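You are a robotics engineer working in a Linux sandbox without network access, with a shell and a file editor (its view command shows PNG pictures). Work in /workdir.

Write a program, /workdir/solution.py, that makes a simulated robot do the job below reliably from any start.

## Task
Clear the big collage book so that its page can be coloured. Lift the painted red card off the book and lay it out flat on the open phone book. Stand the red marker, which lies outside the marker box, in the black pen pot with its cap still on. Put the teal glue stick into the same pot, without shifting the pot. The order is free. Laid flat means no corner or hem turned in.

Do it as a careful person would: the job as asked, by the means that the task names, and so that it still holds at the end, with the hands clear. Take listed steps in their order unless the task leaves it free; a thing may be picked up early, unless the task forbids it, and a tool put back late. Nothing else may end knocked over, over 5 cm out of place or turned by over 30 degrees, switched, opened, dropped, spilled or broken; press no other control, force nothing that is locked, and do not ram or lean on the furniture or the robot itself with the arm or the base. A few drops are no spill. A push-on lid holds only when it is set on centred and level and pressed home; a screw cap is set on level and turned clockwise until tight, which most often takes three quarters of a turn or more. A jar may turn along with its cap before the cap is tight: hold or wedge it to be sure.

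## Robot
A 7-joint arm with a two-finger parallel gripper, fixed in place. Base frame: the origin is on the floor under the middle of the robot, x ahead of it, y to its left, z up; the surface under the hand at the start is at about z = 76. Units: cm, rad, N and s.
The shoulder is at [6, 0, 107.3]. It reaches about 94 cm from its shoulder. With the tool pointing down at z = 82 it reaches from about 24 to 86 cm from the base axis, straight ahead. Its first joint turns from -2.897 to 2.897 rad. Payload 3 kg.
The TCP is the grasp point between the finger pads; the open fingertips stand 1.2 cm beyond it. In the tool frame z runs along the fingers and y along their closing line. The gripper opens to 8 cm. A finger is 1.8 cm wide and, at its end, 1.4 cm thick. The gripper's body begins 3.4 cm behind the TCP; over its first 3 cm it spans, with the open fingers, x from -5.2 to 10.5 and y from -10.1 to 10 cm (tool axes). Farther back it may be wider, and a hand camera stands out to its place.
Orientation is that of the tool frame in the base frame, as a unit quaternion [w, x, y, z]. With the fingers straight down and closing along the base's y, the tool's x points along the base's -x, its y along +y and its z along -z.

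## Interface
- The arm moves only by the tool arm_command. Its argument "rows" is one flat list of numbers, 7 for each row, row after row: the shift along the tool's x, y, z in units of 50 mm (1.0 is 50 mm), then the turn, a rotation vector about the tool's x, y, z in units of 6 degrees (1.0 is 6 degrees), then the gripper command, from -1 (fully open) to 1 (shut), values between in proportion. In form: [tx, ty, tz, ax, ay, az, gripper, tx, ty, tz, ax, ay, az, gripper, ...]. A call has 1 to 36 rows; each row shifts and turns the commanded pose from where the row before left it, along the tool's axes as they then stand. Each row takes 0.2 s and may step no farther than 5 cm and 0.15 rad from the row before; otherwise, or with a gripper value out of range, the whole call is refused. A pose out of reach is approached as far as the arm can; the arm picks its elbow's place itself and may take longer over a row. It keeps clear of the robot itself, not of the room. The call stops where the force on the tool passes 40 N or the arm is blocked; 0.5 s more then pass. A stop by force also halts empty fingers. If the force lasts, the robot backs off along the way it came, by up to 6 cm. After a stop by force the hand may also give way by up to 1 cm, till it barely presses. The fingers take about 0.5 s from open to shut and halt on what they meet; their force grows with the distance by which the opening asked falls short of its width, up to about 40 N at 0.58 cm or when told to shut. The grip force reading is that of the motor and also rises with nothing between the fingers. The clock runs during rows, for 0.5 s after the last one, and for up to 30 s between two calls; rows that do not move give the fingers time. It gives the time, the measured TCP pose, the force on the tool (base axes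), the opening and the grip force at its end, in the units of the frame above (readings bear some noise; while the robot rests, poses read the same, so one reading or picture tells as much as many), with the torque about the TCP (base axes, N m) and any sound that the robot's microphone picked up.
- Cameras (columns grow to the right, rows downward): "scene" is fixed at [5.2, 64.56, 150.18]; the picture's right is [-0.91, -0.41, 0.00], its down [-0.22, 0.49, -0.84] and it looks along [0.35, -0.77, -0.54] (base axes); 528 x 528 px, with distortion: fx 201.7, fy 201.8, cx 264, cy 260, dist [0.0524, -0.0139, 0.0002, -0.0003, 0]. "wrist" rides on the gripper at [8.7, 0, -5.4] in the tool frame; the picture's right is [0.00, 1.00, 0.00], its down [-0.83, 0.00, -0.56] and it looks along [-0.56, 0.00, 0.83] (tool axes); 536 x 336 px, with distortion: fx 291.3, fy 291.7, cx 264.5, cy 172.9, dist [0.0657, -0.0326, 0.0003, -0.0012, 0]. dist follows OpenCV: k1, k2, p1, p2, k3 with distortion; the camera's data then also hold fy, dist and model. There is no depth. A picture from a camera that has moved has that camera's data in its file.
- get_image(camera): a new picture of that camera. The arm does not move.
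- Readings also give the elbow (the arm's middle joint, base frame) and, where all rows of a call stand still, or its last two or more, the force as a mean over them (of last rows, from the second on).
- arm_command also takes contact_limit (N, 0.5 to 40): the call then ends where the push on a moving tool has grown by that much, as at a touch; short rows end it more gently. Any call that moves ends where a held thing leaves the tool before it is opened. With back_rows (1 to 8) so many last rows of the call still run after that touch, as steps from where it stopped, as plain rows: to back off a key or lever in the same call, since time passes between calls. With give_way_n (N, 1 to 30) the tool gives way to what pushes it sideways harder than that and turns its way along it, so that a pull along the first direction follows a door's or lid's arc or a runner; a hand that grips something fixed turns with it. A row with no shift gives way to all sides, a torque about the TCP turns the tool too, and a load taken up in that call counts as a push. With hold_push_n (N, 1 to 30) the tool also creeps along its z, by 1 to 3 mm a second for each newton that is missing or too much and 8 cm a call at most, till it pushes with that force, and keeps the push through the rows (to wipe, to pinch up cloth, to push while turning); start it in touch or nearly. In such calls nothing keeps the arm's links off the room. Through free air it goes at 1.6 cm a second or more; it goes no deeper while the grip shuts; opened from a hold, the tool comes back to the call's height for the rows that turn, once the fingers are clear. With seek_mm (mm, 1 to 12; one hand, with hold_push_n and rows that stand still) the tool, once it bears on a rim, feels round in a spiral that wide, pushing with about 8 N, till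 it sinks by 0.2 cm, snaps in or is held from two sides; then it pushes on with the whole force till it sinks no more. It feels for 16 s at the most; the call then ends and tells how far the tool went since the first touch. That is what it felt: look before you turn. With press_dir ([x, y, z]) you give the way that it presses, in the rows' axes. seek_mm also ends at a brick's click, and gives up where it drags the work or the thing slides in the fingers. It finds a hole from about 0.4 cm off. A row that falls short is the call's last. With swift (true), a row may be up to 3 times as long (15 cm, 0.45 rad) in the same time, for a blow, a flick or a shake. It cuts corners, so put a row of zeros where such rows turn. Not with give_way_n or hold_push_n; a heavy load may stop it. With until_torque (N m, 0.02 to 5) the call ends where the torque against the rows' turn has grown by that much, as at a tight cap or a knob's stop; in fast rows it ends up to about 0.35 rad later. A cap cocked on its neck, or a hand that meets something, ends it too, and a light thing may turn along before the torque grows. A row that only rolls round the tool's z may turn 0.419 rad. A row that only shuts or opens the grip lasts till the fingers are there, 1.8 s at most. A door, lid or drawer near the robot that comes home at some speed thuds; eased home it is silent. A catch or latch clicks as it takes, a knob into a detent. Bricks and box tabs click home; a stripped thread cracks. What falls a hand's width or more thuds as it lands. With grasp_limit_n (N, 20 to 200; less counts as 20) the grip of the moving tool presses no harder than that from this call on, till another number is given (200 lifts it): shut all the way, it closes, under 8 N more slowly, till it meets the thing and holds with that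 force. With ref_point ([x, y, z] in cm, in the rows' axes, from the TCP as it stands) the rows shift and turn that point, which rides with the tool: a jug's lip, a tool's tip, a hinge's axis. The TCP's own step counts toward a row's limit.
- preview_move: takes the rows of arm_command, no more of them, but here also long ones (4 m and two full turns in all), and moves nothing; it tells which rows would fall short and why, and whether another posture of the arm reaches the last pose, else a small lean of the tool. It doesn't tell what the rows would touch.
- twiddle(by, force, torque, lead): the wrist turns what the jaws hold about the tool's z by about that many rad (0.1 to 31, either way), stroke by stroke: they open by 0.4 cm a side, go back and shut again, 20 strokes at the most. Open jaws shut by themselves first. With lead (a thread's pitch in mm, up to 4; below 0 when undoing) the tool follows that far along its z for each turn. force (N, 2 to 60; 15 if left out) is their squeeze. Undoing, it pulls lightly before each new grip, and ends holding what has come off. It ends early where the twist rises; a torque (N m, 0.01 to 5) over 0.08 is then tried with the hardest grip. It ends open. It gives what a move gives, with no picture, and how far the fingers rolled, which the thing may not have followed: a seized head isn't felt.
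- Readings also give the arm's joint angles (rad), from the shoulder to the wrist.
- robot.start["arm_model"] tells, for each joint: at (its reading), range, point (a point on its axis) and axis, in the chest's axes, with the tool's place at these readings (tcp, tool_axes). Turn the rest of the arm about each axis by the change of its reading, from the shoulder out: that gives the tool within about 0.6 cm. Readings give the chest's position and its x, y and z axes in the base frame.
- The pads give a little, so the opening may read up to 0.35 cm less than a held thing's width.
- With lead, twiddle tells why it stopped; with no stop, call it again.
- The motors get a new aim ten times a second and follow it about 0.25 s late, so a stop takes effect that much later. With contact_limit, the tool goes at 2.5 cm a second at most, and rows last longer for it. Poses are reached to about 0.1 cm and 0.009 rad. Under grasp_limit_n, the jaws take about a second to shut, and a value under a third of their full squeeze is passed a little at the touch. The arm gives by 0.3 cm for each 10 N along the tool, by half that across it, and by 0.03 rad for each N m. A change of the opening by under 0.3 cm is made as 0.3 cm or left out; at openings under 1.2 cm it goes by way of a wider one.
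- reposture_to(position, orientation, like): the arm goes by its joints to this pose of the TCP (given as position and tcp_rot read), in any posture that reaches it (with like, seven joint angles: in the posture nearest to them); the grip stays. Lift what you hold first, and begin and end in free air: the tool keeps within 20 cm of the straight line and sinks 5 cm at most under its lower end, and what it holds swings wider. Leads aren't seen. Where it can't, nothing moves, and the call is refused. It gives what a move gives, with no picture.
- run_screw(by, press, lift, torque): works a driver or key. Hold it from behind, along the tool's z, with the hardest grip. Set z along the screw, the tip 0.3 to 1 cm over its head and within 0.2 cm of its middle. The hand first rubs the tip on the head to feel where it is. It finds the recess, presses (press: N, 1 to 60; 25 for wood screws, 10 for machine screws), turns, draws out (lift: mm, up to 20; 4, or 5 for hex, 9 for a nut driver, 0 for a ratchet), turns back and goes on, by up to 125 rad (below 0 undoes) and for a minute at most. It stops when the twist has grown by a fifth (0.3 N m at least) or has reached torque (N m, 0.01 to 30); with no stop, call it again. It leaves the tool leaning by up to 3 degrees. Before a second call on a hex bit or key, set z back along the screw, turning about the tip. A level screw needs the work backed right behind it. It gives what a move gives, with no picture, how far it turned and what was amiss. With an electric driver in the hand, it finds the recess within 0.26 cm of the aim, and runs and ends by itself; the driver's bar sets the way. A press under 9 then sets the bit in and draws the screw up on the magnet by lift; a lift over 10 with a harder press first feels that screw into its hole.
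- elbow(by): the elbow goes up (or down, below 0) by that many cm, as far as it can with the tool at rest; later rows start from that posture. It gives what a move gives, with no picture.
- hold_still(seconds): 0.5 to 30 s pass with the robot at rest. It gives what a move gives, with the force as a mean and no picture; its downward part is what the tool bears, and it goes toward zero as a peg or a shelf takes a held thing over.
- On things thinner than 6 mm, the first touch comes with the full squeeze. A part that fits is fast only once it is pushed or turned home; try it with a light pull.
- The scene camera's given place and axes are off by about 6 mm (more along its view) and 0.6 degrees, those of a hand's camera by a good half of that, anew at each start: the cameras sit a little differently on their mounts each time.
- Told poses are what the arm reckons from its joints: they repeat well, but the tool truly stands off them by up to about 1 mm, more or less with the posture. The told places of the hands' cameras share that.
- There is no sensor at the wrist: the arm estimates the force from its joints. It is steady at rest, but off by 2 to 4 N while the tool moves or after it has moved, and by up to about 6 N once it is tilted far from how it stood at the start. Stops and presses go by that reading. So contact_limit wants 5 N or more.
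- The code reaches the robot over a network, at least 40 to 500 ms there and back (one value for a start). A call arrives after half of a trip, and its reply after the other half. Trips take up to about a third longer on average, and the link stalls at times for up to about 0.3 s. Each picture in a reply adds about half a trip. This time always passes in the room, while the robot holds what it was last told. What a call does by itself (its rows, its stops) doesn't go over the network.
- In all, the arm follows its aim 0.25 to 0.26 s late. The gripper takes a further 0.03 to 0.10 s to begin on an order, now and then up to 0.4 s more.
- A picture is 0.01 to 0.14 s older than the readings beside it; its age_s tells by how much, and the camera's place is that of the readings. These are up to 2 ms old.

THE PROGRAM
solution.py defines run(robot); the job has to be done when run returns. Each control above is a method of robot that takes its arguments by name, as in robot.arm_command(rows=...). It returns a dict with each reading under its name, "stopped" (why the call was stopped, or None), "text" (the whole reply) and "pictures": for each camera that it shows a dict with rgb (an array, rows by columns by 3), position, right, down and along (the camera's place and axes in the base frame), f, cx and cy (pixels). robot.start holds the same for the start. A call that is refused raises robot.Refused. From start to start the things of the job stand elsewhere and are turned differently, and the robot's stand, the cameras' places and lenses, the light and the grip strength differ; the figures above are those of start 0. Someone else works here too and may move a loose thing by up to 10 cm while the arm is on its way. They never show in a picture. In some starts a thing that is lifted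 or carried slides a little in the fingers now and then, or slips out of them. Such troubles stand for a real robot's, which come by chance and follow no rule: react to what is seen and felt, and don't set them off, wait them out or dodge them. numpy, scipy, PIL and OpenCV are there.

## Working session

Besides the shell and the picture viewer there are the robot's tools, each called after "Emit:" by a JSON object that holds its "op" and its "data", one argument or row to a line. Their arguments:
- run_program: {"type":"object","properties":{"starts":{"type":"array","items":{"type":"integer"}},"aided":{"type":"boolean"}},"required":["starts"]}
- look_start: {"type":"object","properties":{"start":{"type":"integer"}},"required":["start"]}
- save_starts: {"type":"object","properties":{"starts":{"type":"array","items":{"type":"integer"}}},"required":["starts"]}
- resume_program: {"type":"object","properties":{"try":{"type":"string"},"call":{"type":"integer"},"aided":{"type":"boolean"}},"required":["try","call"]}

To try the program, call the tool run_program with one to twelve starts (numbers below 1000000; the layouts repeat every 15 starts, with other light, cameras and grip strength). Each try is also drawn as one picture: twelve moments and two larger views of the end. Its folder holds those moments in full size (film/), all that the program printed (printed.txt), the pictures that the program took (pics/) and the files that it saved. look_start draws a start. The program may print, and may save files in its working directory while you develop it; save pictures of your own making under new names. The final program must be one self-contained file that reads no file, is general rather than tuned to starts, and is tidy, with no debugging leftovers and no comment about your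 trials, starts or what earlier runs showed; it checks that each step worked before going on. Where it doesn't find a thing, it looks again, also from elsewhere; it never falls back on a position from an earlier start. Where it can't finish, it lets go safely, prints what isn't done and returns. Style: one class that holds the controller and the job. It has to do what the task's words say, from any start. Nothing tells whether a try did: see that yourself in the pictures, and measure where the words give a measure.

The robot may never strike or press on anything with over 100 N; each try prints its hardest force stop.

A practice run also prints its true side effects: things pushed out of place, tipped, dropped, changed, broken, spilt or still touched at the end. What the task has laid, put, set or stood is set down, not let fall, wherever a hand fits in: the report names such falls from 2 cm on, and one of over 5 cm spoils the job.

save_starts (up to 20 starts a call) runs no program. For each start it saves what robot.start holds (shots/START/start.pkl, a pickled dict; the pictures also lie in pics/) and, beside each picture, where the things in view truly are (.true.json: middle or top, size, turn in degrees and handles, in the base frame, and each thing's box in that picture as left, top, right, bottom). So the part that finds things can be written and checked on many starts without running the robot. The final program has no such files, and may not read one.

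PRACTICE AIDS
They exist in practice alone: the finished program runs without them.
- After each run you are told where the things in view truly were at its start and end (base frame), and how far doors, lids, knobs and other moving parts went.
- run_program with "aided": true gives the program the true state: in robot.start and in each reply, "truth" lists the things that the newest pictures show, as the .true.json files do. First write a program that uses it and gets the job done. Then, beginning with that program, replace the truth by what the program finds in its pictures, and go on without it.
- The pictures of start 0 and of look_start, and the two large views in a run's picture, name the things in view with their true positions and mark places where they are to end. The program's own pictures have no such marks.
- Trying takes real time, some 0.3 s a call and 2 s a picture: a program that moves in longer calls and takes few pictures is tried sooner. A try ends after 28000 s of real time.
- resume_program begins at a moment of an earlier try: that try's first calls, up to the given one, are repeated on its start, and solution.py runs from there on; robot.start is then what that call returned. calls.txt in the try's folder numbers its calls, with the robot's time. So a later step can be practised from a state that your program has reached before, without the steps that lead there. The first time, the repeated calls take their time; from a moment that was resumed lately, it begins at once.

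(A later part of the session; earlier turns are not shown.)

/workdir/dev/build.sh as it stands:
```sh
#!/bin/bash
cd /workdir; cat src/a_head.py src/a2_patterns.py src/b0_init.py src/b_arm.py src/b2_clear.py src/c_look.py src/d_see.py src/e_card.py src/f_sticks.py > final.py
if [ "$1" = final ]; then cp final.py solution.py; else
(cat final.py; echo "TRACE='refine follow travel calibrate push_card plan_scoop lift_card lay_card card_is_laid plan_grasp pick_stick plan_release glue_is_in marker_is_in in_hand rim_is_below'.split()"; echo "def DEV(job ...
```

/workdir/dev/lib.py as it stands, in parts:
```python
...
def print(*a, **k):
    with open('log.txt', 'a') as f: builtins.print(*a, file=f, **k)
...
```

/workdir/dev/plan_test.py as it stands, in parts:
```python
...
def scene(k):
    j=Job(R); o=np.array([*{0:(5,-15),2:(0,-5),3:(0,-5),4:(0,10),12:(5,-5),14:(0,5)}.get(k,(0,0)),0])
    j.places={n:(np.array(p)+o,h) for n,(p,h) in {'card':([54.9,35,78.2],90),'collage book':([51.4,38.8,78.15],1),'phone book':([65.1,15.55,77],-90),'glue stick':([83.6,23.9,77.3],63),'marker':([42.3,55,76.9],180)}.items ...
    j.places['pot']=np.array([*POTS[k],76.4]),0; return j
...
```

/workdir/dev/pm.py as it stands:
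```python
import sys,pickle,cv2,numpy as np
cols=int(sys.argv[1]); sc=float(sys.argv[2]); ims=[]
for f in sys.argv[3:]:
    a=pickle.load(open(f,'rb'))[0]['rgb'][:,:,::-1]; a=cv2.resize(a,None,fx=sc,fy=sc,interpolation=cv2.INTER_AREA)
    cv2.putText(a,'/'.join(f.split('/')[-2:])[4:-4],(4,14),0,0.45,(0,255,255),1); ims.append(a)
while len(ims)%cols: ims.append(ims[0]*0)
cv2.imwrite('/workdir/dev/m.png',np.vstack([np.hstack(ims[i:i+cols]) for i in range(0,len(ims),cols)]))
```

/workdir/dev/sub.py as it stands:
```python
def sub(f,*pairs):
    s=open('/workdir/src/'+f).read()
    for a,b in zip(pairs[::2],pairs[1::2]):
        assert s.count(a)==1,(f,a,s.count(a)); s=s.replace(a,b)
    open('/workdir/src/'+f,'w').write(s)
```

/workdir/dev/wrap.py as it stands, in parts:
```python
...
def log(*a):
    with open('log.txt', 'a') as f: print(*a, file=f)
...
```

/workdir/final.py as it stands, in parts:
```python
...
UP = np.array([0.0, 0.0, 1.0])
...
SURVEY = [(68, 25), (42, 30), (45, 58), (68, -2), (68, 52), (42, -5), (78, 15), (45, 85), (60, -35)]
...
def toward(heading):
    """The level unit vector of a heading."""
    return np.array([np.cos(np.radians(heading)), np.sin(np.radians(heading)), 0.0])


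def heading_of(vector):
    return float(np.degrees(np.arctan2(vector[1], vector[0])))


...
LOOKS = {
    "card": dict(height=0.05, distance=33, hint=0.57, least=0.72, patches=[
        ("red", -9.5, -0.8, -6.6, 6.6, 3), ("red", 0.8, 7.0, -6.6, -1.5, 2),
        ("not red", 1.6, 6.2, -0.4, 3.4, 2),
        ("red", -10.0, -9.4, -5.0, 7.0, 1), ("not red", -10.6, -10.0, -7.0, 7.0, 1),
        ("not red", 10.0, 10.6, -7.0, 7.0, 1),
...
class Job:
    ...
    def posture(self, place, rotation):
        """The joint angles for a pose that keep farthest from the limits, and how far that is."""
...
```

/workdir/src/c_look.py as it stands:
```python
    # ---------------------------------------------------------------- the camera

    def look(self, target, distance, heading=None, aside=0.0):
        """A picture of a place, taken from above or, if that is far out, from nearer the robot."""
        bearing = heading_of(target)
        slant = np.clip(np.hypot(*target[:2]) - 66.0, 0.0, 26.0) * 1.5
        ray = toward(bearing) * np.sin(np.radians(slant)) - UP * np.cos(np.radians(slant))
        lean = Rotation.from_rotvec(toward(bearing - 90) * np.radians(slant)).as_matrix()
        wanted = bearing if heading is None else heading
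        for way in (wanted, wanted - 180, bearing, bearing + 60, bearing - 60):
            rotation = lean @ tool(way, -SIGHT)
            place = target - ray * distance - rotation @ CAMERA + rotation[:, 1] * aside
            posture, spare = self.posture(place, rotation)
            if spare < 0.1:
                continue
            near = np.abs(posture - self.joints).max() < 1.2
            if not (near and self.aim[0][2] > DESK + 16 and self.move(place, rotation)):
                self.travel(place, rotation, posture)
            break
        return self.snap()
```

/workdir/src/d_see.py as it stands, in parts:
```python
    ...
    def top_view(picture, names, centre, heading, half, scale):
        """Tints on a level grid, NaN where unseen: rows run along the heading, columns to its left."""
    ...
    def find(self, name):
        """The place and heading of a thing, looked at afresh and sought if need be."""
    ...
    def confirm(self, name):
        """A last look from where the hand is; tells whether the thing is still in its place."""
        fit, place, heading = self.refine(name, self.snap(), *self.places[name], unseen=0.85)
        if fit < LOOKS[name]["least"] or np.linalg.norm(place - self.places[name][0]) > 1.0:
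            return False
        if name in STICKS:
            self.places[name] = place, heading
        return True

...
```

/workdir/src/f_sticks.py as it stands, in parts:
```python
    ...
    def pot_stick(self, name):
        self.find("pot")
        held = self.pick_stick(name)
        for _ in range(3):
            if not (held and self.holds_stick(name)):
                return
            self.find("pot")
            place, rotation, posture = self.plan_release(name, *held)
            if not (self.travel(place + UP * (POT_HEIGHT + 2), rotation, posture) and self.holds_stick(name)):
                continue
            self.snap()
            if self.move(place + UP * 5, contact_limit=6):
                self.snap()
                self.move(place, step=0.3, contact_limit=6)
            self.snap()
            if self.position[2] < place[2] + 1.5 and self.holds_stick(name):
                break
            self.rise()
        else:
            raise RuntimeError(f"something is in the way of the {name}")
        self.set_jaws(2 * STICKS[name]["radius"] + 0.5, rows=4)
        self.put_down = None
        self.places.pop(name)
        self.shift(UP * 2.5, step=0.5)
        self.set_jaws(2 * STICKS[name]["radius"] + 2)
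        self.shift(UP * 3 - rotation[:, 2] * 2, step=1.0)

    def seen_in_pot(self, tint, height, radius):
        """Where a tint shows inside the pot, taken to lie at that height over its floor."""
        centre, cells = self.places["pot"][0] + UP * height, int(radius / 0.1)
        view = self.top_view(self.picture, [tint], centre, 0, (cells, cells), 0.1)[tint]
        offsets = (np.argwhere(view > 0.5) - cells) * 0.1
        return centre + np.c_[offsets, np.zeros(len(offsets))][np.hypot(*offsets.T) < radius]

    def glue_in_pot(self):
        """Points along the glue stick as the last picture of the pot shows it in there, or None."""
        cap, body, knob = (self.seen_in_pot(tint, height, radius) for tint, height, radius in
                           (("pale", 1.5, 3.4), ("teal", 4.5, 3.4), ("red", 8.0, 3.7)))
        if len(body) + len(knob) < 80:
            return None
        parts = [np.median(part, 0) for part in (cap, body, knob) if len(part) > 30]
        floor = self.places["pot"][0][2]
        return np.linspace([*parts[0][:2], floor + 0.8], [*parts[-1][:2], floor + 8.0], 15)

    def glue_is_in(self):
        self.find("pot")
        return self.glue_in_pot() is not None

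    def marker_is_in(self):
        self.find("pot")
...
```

```bash
cd /workdir; cat > dev/lg.sh <<'E'
#!/bin/bash
# brief log
for d in "$@"; do echo "== $d"; grep -v -E "survey|follow  -> False|spot (pot|phone|collage)|^      TRUE (teal|red)" $d/log.txt | sed -e 's/  */ /g' -e 's/stopped in row.*//' -e 's/ M \[.*\])/)/' -e 's/(\(card\|marker\|glue stick\) pic [^)]*)/\1/' -e 's/\[\[.*\]\]//' | cut -c1-130; done
E
chmod +x dev/lg.sh; dev/lg.sh runs/021_start19 runs/021_start27; for s in 19 26 27 24; do echo $s; grep -E "TRUE (red|teal)|calib|is_in" runs/021_start$s/log.txt | cut -c1-110; done
```

```text
== runs/021_start19
29s c13 p4 calibrate () -> None [-0.21 -0.01]
36s c17 p5 spot marker (0.93 [42.34 64.91 76.9 ] 179.00)
49s c26 p8 spot card (0.88 [65.08 48.35 78.2 ] 91.00)
55s c31 p9 refine card -> (0.85 [65.06 47.27 78.2 ] 92.50) 
55s c31 p9 push_card (181.00 10.14 5.07) -> None 
60s c35 p10 spot card (0.88 [65.1 48.32 78.2 ] 91.00)
67s c40 p11 refine card -> (0.85 [65.07 47.34 78.2 ] 92.00) 
 stop 42 arm_command [73.35, 49.64, 79.54] [-0.5, 0.2, -0.4] 
90s c49 p11 push_card (181.00 10.16 5.08) -> None 
 TRUE painted red card [55.0, 44.1, 78.2]  in tool 
92s c51 p12 spot card (0.62 [62.53 43.95 78.2 ] 272.00)
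93s c53 p13 spot card (0.71 [54.96 44.19 78.2 ] 92.00)
95s c55 p14 spot card (0.88 [55.08 44.27 78.2 ] 91.00)
98s c57 p15 plan_scoop () -> (-0.00 0 False 1.00 14.20) 
108s c62 p16 refine card -> (0.88 [55.05 44.3 78.2 ] 91.00) 
126s c68 p16 lift_card () -> (-0.00 0 False 1.00 14.20) ([49.82 44.12 95.03] 0.13)
143s c73 p16 lay_card (-0.00 0 False 1.00 14.20) -> None 
 TRUE painted red card [64.9, 24.1, 77.1]  in tool 
151s c78 p17 spot card (0.90 [64.93 24.19 77.05] -0.50)
151s c78 p17 card_is_laid () -> True 
194s c95 p23 spot glue stick (0.85 [83.82 34.21 77.15] 65.50)
194s c95 p23 plan_grasp (glue stick) -> ((-2.30 1 42 False) [ 0.39 1.2 -0.05 1.05 1.1 0.6 1.52]) 
203s c100 p24 refine glue stick -> (0.88 [83.53 33.82 77.15] 63.00) 
 stop 103 arm_command [82.58, 31.63, 77.8] [-0.6, 0.0, 1.3] 
217s c107 p24 pick_stick (glue stick) -> ([ 4.51 -0. 4.94] [ 0.74 -0. 0.67]) ([ 82.54 31.66 105.98] 1.85)
222s c110 p25 plan_release (glue stick [ 4.51 -0. 4.94] [ 0.74 -0. 0.67]) -> ([28.02 29.84 85.84]) 
254s c127 p29 glue_is_in () -> True 
259s c131 p31 spot marker (0.93 [42.36 64.88 76.9 ] 179.00)
259s c131 p31 plan_grasp (marker) -> ((-3.80 1 11 False) [0.95 1.19 0.05 0.92 0.13 1.14 0.93]) 
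266s c136 p32 refine marker -> (0.86 [42.49 64.85 76.9 ] 178.50) 
 stop 139 arm_command [46.26, 64.64, 77.37] [1.2, 0.6, 2.9] 
281s c143 p32 pick_stick (marker) -> ([10.31 0. 2.92] [ 0.98 -0. 0.19]) ([ 46.17 64.65 104.92] 1.45)
287s c147 p33 plan_release (marker [10.31 0. 2.92] [ 0.98 -0. 0.19]) -> ([26.65 30.57 87.6 ]) 
324s c164 p37 marker_is_in () -> True 
== runs/021_start27
31s c13 p4 calibrate () -> None [-0.05 -0.1 ]
37s c17 p5 spot marker (0.93 [47.38 49.94 76.9 ] 179.50)
48s c26 p8 spot card (0.88 [70.13 33.33 78.2 ] 91.50)
54s c31 p9 refine card -> (0.85 [70.08 32.41 78.2 ] 92.50) 
 stop 33 arm_command [78.93, 34.77, 79.49] [-1.2, -1.2, 1.4] 
75s c40 p9 push_card (181.50 10.05 5.03) -> None 
 TRUE painted red card [60.1, 29.4, 78.2]  in tool 
77s c42 p10 spot card (0.61 [60.32 29.71 78.2 ] 91.50)
78s c44 p11 spot card (0.88 [60.25 29.49 78.2 ] 92.00)
80s c46 p12 plan_scoop () -> (-0.00 0 False 2.00 14.20) 
90s c51 p13 refine card -> (0.87 [60.18 29.51 78.2 ] 92.00) 
106s c57 p13 lift_card () -> (-0.00 0 False 2.00 14.20) ([54.96 29.3 95.04] 0.12)
123s c62 p13 lay_card (-0.00 0 False 2.00 14.20) -> None 
 TRUE painted red card [70.0, 9.0, 77.1]  in tool 
131s c67 p14 spot card (0.89 [70.23 9.05 77.05] -1.00)
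131s c67 p14 card_is_laid () -> True 
187s c90 p23 spot glue stick (0.81 [89.02 19.09 77.15] 65.00)
187s c90 p23 plan_grasp (glue stick) -> ((-2.30 1 42 False) [0.08 1.29 0.1 0.89 0.83 0.74 1.52]) 
195s c95 p24 refine glue stick -> (0.85 [88.6 18.77 77.15] 63.00) 
 stop 98 arm_command [87.63, 16.66, 77.82] [0.3, 0.6, 0.8] 
208s c102 p24 pick_stick (glue stick) -> ([ 4.53 -0. 4.95] [ 0.74 -0. 0.67]) ([ 87.52 16.72 106.04] 1.85)
212s c105 p25 plan_release (glue stick [ 4.53 -0. 4.95] [ 0.74 -0. 0.67]) -> ([45.9 15.86 85.87]) 
243s c122 p29 glue_is_in () -> True 
247s c126 p31 spot marker (0.92 [47.35 49.96 76.9 ] 180.00)
247s c126 p31 plan_grasp (marker) -> ((-3.80 1 11 False) [0.75 0.86 0.07 1.54 0.11 0.88 0.72]) 
254s c131 p32 refine marker -> (0.86 [47.63 49.88 76.9 ] 179.00) 
 stop 134 arm_command [51.6, 49.93, 77.71] [-0.4, -0.9, 1.3] 
267s c138 p32 pick_stick (marker) -> ([10.48 -0. 2.95] [ 0.98 -0. 0.19]) ([ 51.6 49.82 106.04] 1.44)
269s c140 p33 plan_release (marker [10.48 -0. 2.95] [ 0.98 -0. 0.19]) -> ([47.76 15.59 87.58]) 
300s c157 p37 marker_is_in () -> True 
19
29s c13 p4 calibrate () -> None [-0.21 -0.01]
      TRUE teal glue stick [23.5, 39.2, 98.6] 15.0 109  in tool [1.35 0.   2.08]
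      TRUE teal glue stick [28.1, 29.7, 95.2] 123.0 163  in tool [ 1.39 -0.    2.06]
      TRUE teal glue stick [28.0, 29.8, 88.3] 123.0 163  in tool [ 1.27 -0.04  2.14]
      TRUE teal glue stick [28.1, 29.8, 83.2] 124.0 166  in tool [ 1.41 -0.01  2.28]
254s c127 p29 glue_is_in () -> True 
      TRUE red marker [21.9, 37.6, 100.4] -67.0 101  in tool [ 4.15 -0.07  1.36]
      TRUE teal glue stick [28.9, 29.1, 80.9] 124.0 180  in tool [ -2.52 -11.06  19.7 ]
      TRUE red marker [26.7, 30.7, 95.0] -112.0 6  in tool [4.17 0.08 1.29]
      TRUE red marker [26.7, 30.7, 88.2] -112.0 6  in tool [4.24 0.05 1.33]
      TRUE red marker [26.7, 30.7, 83.2] -112.0 6  in tool [4.21 0.01 1.35]
      TRUE red marker [26.7, 31.4, 82.9] -112.0 0  in tool 
324s c164 p37 marker_is_in () -> True 
26
32s c13 p4 calibrate () -> None [-0.16  0.24]
      TRUE teal glue stick [34.5, 56.7, 98.3] 25.0 116  in tool [1.22 0.03 2.31]
      TRUE teal glue stick [39.3, 48.0, 95.0] 109.0 175  in tool [1.27 0.08 2.5 ]
      TRUE teal glue stick [39.3, 48.0, 88.2] 109.0 175  in tool [ 1.3  -0.01  2.43]
      TRUE teal glue stick [39.3, 48.0, 83.3] 109.0 175  in tool [1.23 0.01 2.37]
      TRUE teal glue stick [39.5, 47.6, 80.9] 109.0 180  in tool 
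247s c116 p27 glue_is_in () -> True 
      TRUE red marker [32.3, 54.2, 100.6] -70.0 104  in tool [5.14 0.04 1.65]
      TRUE red marker [38.4, 46.4, 94.7] 82.0 7  in tool [5.18 0.06 1.47]
      TRUE red marker [38.4, 46.5, 87.9] 82.0 7  in tool [5.14 0.06 1.56]
      TRUE red marker [38.4, 46.5, 82.9] 82.0 7  in tool [5.17 0.07 1.53]
      TRUE teal glue stick [39.7, 47.7, 80.9] 109.0 178  in tool [ 6.83 -1.49  2.92]
      TRUE red marker [38.5, 45.6, 82.9] 82.0 0  in tool 
      TRUE teal glue stick [39.5, 47.6, 80.9] 109.0 180  in tool 
309s c151 p35 marker_is_in () -> True 
27
31s c13 p4 calibrate () -> None [-0.05 -0.1 ]
      TRUE teal glue stick [46.1, 26.4, 98.6] -12.0 109  in tool [ 1.39 -0.03  2.06]
      TRUE teal glue stick [45.9, 15.8, 95.2] 79.0 163  in tool [1.34 0.04 2.04]
      TRUE teal glue stick [46.0, 15.8, 88.4] 79.0 163  in tool [ 1.35 -0.02  2.1 ]
      TRUE teal glue stick [46.1, 15.8, 83.5] 79.0 163  in tool [ 1.32 -0.03  2.06]
      TRUE teal glue stick [46.0, 16.6, 80.8] 77.0 152  in tool 
243s c122 p29 glue_is_in () -> True 
      TRUE red marker [43.7, 25.6, 100.2] -96.0 101  in tool [4.33 0.08 1.64]
      TRUE red marker [47.7, 15.7, 94.7] 98.0 7  in tool [ 4.37 -0.03  1.62]
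      TRUE red marker [47.7, 15.7, 87.9] 98.0 6  in tool [4.4  0.02 1.72]
      TRUE red marker [47.7, 15.7, 82.9] 98.0 6  in tool [ 4.41 -0.02  1.68]
      TRUE red marker [47.6, 17.0, 82.7] 111.0 23  in tool 
300s c157 p37 marker_is_in () -> True 
24
32s c13 p4 calibrate () -> None [-0.13  0.25]
      TRUE teal glue stick [38.5, 36.9, 98.5] 5.0 112  in tool [ 1.4  -0.02  2.28]
      TRUE teal glue stick [41.0, 26.4, 95.0] 93.0 166  in tool [ 1.32 -0.    2.32]
      TRUE teal glue stick [41.1, 26.4, 88.1] 93.0 166  in tool [ 1.37 -0.05  2.29]
      TRUE teal glue stick [41.1, 26.3, 83.2] 93.0 166  in tool [1.37 0.01 2.31]
      TRUE teal glue stick [41.4, 25.1, 80.9] 93.0 180  in tool 
266s c116 p26 glue_is_in () -> True 
      TRUE red marker [36.4, 35.6, 100.4] -81.0 101  in tool [ 4.36 -0.1   1.45]
      TRUE red marker [40.1, 27.9, 94.8] -23.0 6  in tool [ 4.32 -0.06  1.5 ]
      TRUE red marker [40.0, 27.9, 88.0] -23.0 6  in tool [ 4.36 -0.03  1.44]
      TRUE red marker [40.1, 27.9, 83.0] -23.0 6  in tool [ 4.36 -0.01  1.48]
      TRUE red marker [42.2, 26.8, 82.5] -20.0 27  in tool 
339s c152 p34 marker_is_in () -> True 
```

```bash
cd /workdir; for s in 19 27; do grep -E "survey|spot (glue|pot)" runs/021_start$s/log.txt | head -20 | cut -c1-150; done; python3 dev/pm.py 3 0.8 runs/021_start19/p{00,09,37}.pkl runs/021_start26/p{33,34,35}.pkl runs/021_start27/p{00,37}.pkl runs/021_start24/p34.pkl
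```

```text
7s p0 survey (68, 25) {'card': 0.79, 'collage book': 0.91, 'phone book': 0.92}
16s p1 survey (42, 30) {'card': 0.79, 'collage book': 0.91, 'phone book': 0.92, 'pot': 0.65}
21s p2 survey (45, 58) {'card': 0.79, 'collage book': 0.91, 'phone book': 0.92, 'pot': 0.67, 'marker': 0.87}
25s c11 p3 spot pot (0.85 [27.95 29.86 76.4 ] 0.00)
29s c13 p4 spot pot (0.86 [27.95 29.56 76.4 ] 0.00)
98s c57 p15 spot pot (0.86 [28.15 29.71 76.4 ] 0.00)
154s c80 p18 spot pot (0.84 [28.15 29.71 76.4 ] 0.00)
162s p19 survey (68, 25) {'card': 0.87, 'collage book': 0.87, 'phone book': 0.71}
171s p20 survey (42, 30) {'card': 0.87, 'collage book': 0.87, 'phone book': 0.71, 'pot': 0.67}
176s p21 survey (45, 58) {'card': 0.87, 'collage book': 0.87, 'phone book': 0.71, 'pot': 0.68, 'marker': 0.87}
184s p22 survey (68, -2) {'card': 0.89, 'collage book': 0.87, 'phone book': 0.72, 'pot': 0.68, 'marker': 0.87, 'glue stick': 0.56}
194s c95 p23 spot glue stick (0.85 [83.82 34.21 77.15] 65.50)
222s c110 p25 spot pot (0.75 [28.05 29.81 76.4 ] 0.00)
254s c127 p29 spot pot (0.87 [28.15 29.71 76.4 ] 0.00)
256s c129 p30 spot pot (0.87 [28.15 29.71 76.4 ] 0.00)
287s c147 p33 spot pot (0.69 [28.05 29.76 76.4 ] 0.00)
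324s c164 p37 spot pot (0.81 [28.15 29.66 76.4 ] 0.00)
9s p0 survey (68, 25) {'card': 0.84, 'collage book': 0.85, 'phone book': 0.91, 'marker': 0.88, 'pot': 0.66}
17s p1 survey (42, 30) {'card': 0.84, 'collage book': 0.87, 'phone book': 0.91, 'marker': 0.88, 'pot': 0.66}
22s p2 survey (45, 58) {'card': 0.84, 'collage book': 0.87, 'phone book': 0.91, 'marker': 0.88, 'pot': 0.66}
27s c11 p3 spot pot (0.83 [45.93 15.89 76.4 ] 0.00)
31s c13 p4 spot pot (0.85 [45.78 15.89 76.4 ] 0.00)
80s c46 p12 spot pot (0.86 [45.85 15.76 76.4 ] 0.00)
134s c69 p15 spot pot (0.85 [45.85 15.81 76.4 ] 0.00)
141s p16 survey (68, 25) {'card': 0.87, 'collage book': 0.83, 'phone book': 0.7, 'marker': 0.88, 'pot': 0.65}
150s p17 survey (42, 30) {'card': 0.87, 'collage book': 0.85, 'phone book': 0.7, 'marker': 0.88, 'pot': 0.65}
154s p18 survey (45, 58) {'card': 0.87, 'collage book': 0.85, 'phone book': 0.7, 'marker': 0.88, 'pot': 0.65}
163s p19 survey (68, -2) {'card': 0.88, 'collage book': 0.85, 'phone book': 0.7, 'marker': 0.88, 'pot': 0.65}
169s p20 survey (68, 52) {'card': 0.88, 'collage book': 0.85, 'phone book': 0.7, 'marker': 0.91, 'pot': 0.65}
178s p21 survey (42, -5) {'card': 0.88, 'collage book': 0.85, 'phone book': 0.7, 'marker': 0.91, 'pot': 0.65}
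182s p22 survey (78, 15) {'card': 0.88, 'collage book': 0.85, 'phone book': 0.7, 'marker': 0.91, 'pot': 0.65, 'glue stick': 0.8}
187s c90 p23 spot glue stick (0.81 [89.02 19.09 77.15] 65.00)
212s c105 p25 spot pot (0.65 [45.9  15.81 76.4 ] 0.00)
243s c122 p29 spot pot (0.74 [45.9  15.81 76.4 ] 0.00)
244s c124 p30 spot pot (0.74 [45.9  15.81 76.4 ] 0.00)
269s c140 p33 spot pot (0.66 [45.95 15.91 76.4 ] 0.00)
300s c157 p37 spot pot (0.62 [45.85 15.76 76.4 ] 0.00)
```

View /workdir/dev/m.png

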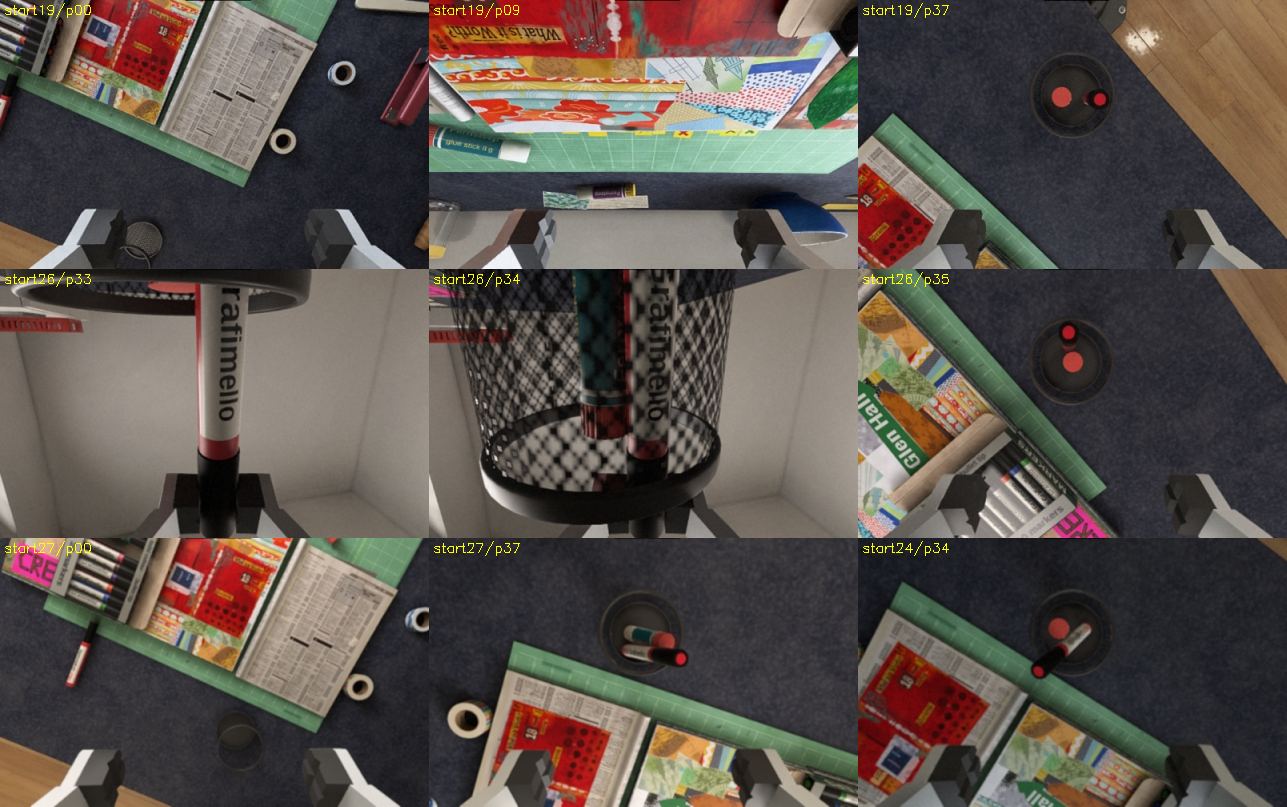

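```bash
cd /workdir; python3 - <<'E'
exec(open('dev/sub.py').read())
sub('c_look.py',"np.hypot(*target[:2]) - 66.0, 0.0, 26.0)","np.hypot(*target[:2]) + 0.6 * distance - 82, 0.0, 26.0)")
sub('d_see.py',"self.places[name][0]) > 1.0:","self.places[name][0]) > 1.4:")
sub('f_sticks.py','''    def glue_is_in(self):
        self.find("pot")
        return self.glue_in_pot() is not None

''','''    def side_views(self):
        """Pictures of the pot from one side and then from the other."""
        for aside in (13, -13):
            yield self.look(self.places["pot"][0], LOOKS["pot"]["distance"], aside=aside)

    def glue_is_in(self):
        self.find("pot")
        return any(len(self.seen_in_pot(picture, "teal", 5.5, 3.4)) > 60
                   for picture in itertools.chain([self.picture], self.side_views()))

''','''        self.find("pot")
        return len(self.seen_in_pot("red or pale", 6.0, 3.7)) > 80 and "marker" not in self.places
''','''        """Whether two views agree on a red end that stands well over the pot's rim."""
        pot, _ = self.find("pot")
        for side in self.side_views():
            for height in np.arange(11.5, 14.6, 0.5):
                reds = [self.top_view(picture, ["red"], pot + UP * height, 0, (60, 60), 0.1)["red"]
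                        for picture in (self.picture, side)]
                if (np.minimum(*reds) > 0.5).sum() > 20:
                    return True
        return False
''',"def seen_in_pot(self, tint,","def seen_in_pot(self, picture, tint,","self.top_view(self.picture, [tint]","self.top_view(picture, [tint]",
"(self.seen_in_pot(tint, height, radius) for tint, height, radius in\n                           ((","(self.seen_in_pot(self.picture, *part) for part in\n                           ((")
E
dev/build.sh
cat > dev/t6.py <<'E'
exec(open('dev/plan_test.py').read().split("if __name__")[0])
j=scene(1)
def T(place,rotation,posture): j.got=(place,heading_of(-rotation[:,0]),j.posture(place,rotation)[1])
j.travel=T; j.move=lambda *a:False; j.snap=lambda:None
for d,b in SURVEY: j.look(toward(b)*d+UP*76,48); print(d,b,j.got)
for t,d,h in (([88.6,18.8,77],25,None),([83.6,33.8,77],25,None),([65,48,78],33,1),([70,33,78],33,1),([65,25,77],40,0),([70,10,77],40,0),([42,65,77],28,None)): j.look(np.array(t),d,h); print(t,j.got)
E
python3 dev/t6.py
```

```text
68 25 (array([ 52.92,  24.68, 114.77]), 25.000000000000004, np.float64(1.0823425375841371))
42 30 (array([ 41.35,  23.88, 115.53]), 29.999999999999996, np.float64(1.0714255925954648))
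45 58 (array([ 26.89,  43.04, 115.53]), 58.00000000000001, np.float64(1.0797003446396236))
68 -2 (array([ 58.35,  -2.04, 114.77]), -1.9999999999999993, np.float64(1.0608586756677212))
68 52 (array([ 35.95,  46.01, 114.77]), 52.0, np.float64(1.1500277151159317))
42 -5 (array([ 47.57,  -4.16, 115.53]), -5.000000000000001, np.float64(1.0428717187092633))
78 15 (array([ 56.68,  15.19, 110.96]), 15.000000000000002, np.float64(0.777818899214028))
45 85 (array([  4.42,  50.56, 115.53]), 85.0, np.float64(0.9691957658945027))
60 -35 (array([ 48.05, -33.65, 115.92]), -35.0, np.float64(0.9937991596788383))
[88.6, 18.8, 77] (array([83.83, 17.79, 93.81]), 11.979882904335009, np.float64(0.4889615009199757))
[83.6, 33.8, 77] (array([79.24, 32.04, 93.86]), 22.013789903938378, np.float64(0.4636316649346184))
[65, 48, 78] (array([ 61.08,  40.96, 101.87]), 4.4518175387858285, np.float64(0.9405144138584558))
[70, 33, 78] (array([ 66.79,  28.88, 102.65]), 3.1797914720444798, np.float64(0.9168962651801746))
[65, 25, 77] (array([ 61.69,  21.51, 108.69]), 1.717503667421996, np.float64(1.0621965959659196))
[70, 10, 77] (array([ 65.25,   8.5 , 108.66]), 0.6772875679651067, np.float64(1.0636552263099777))
[42, 65, 77] (array([41.64, 64.44, 97.35]), 57.1313210666325, np.float64(0.4404391985381466))
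```

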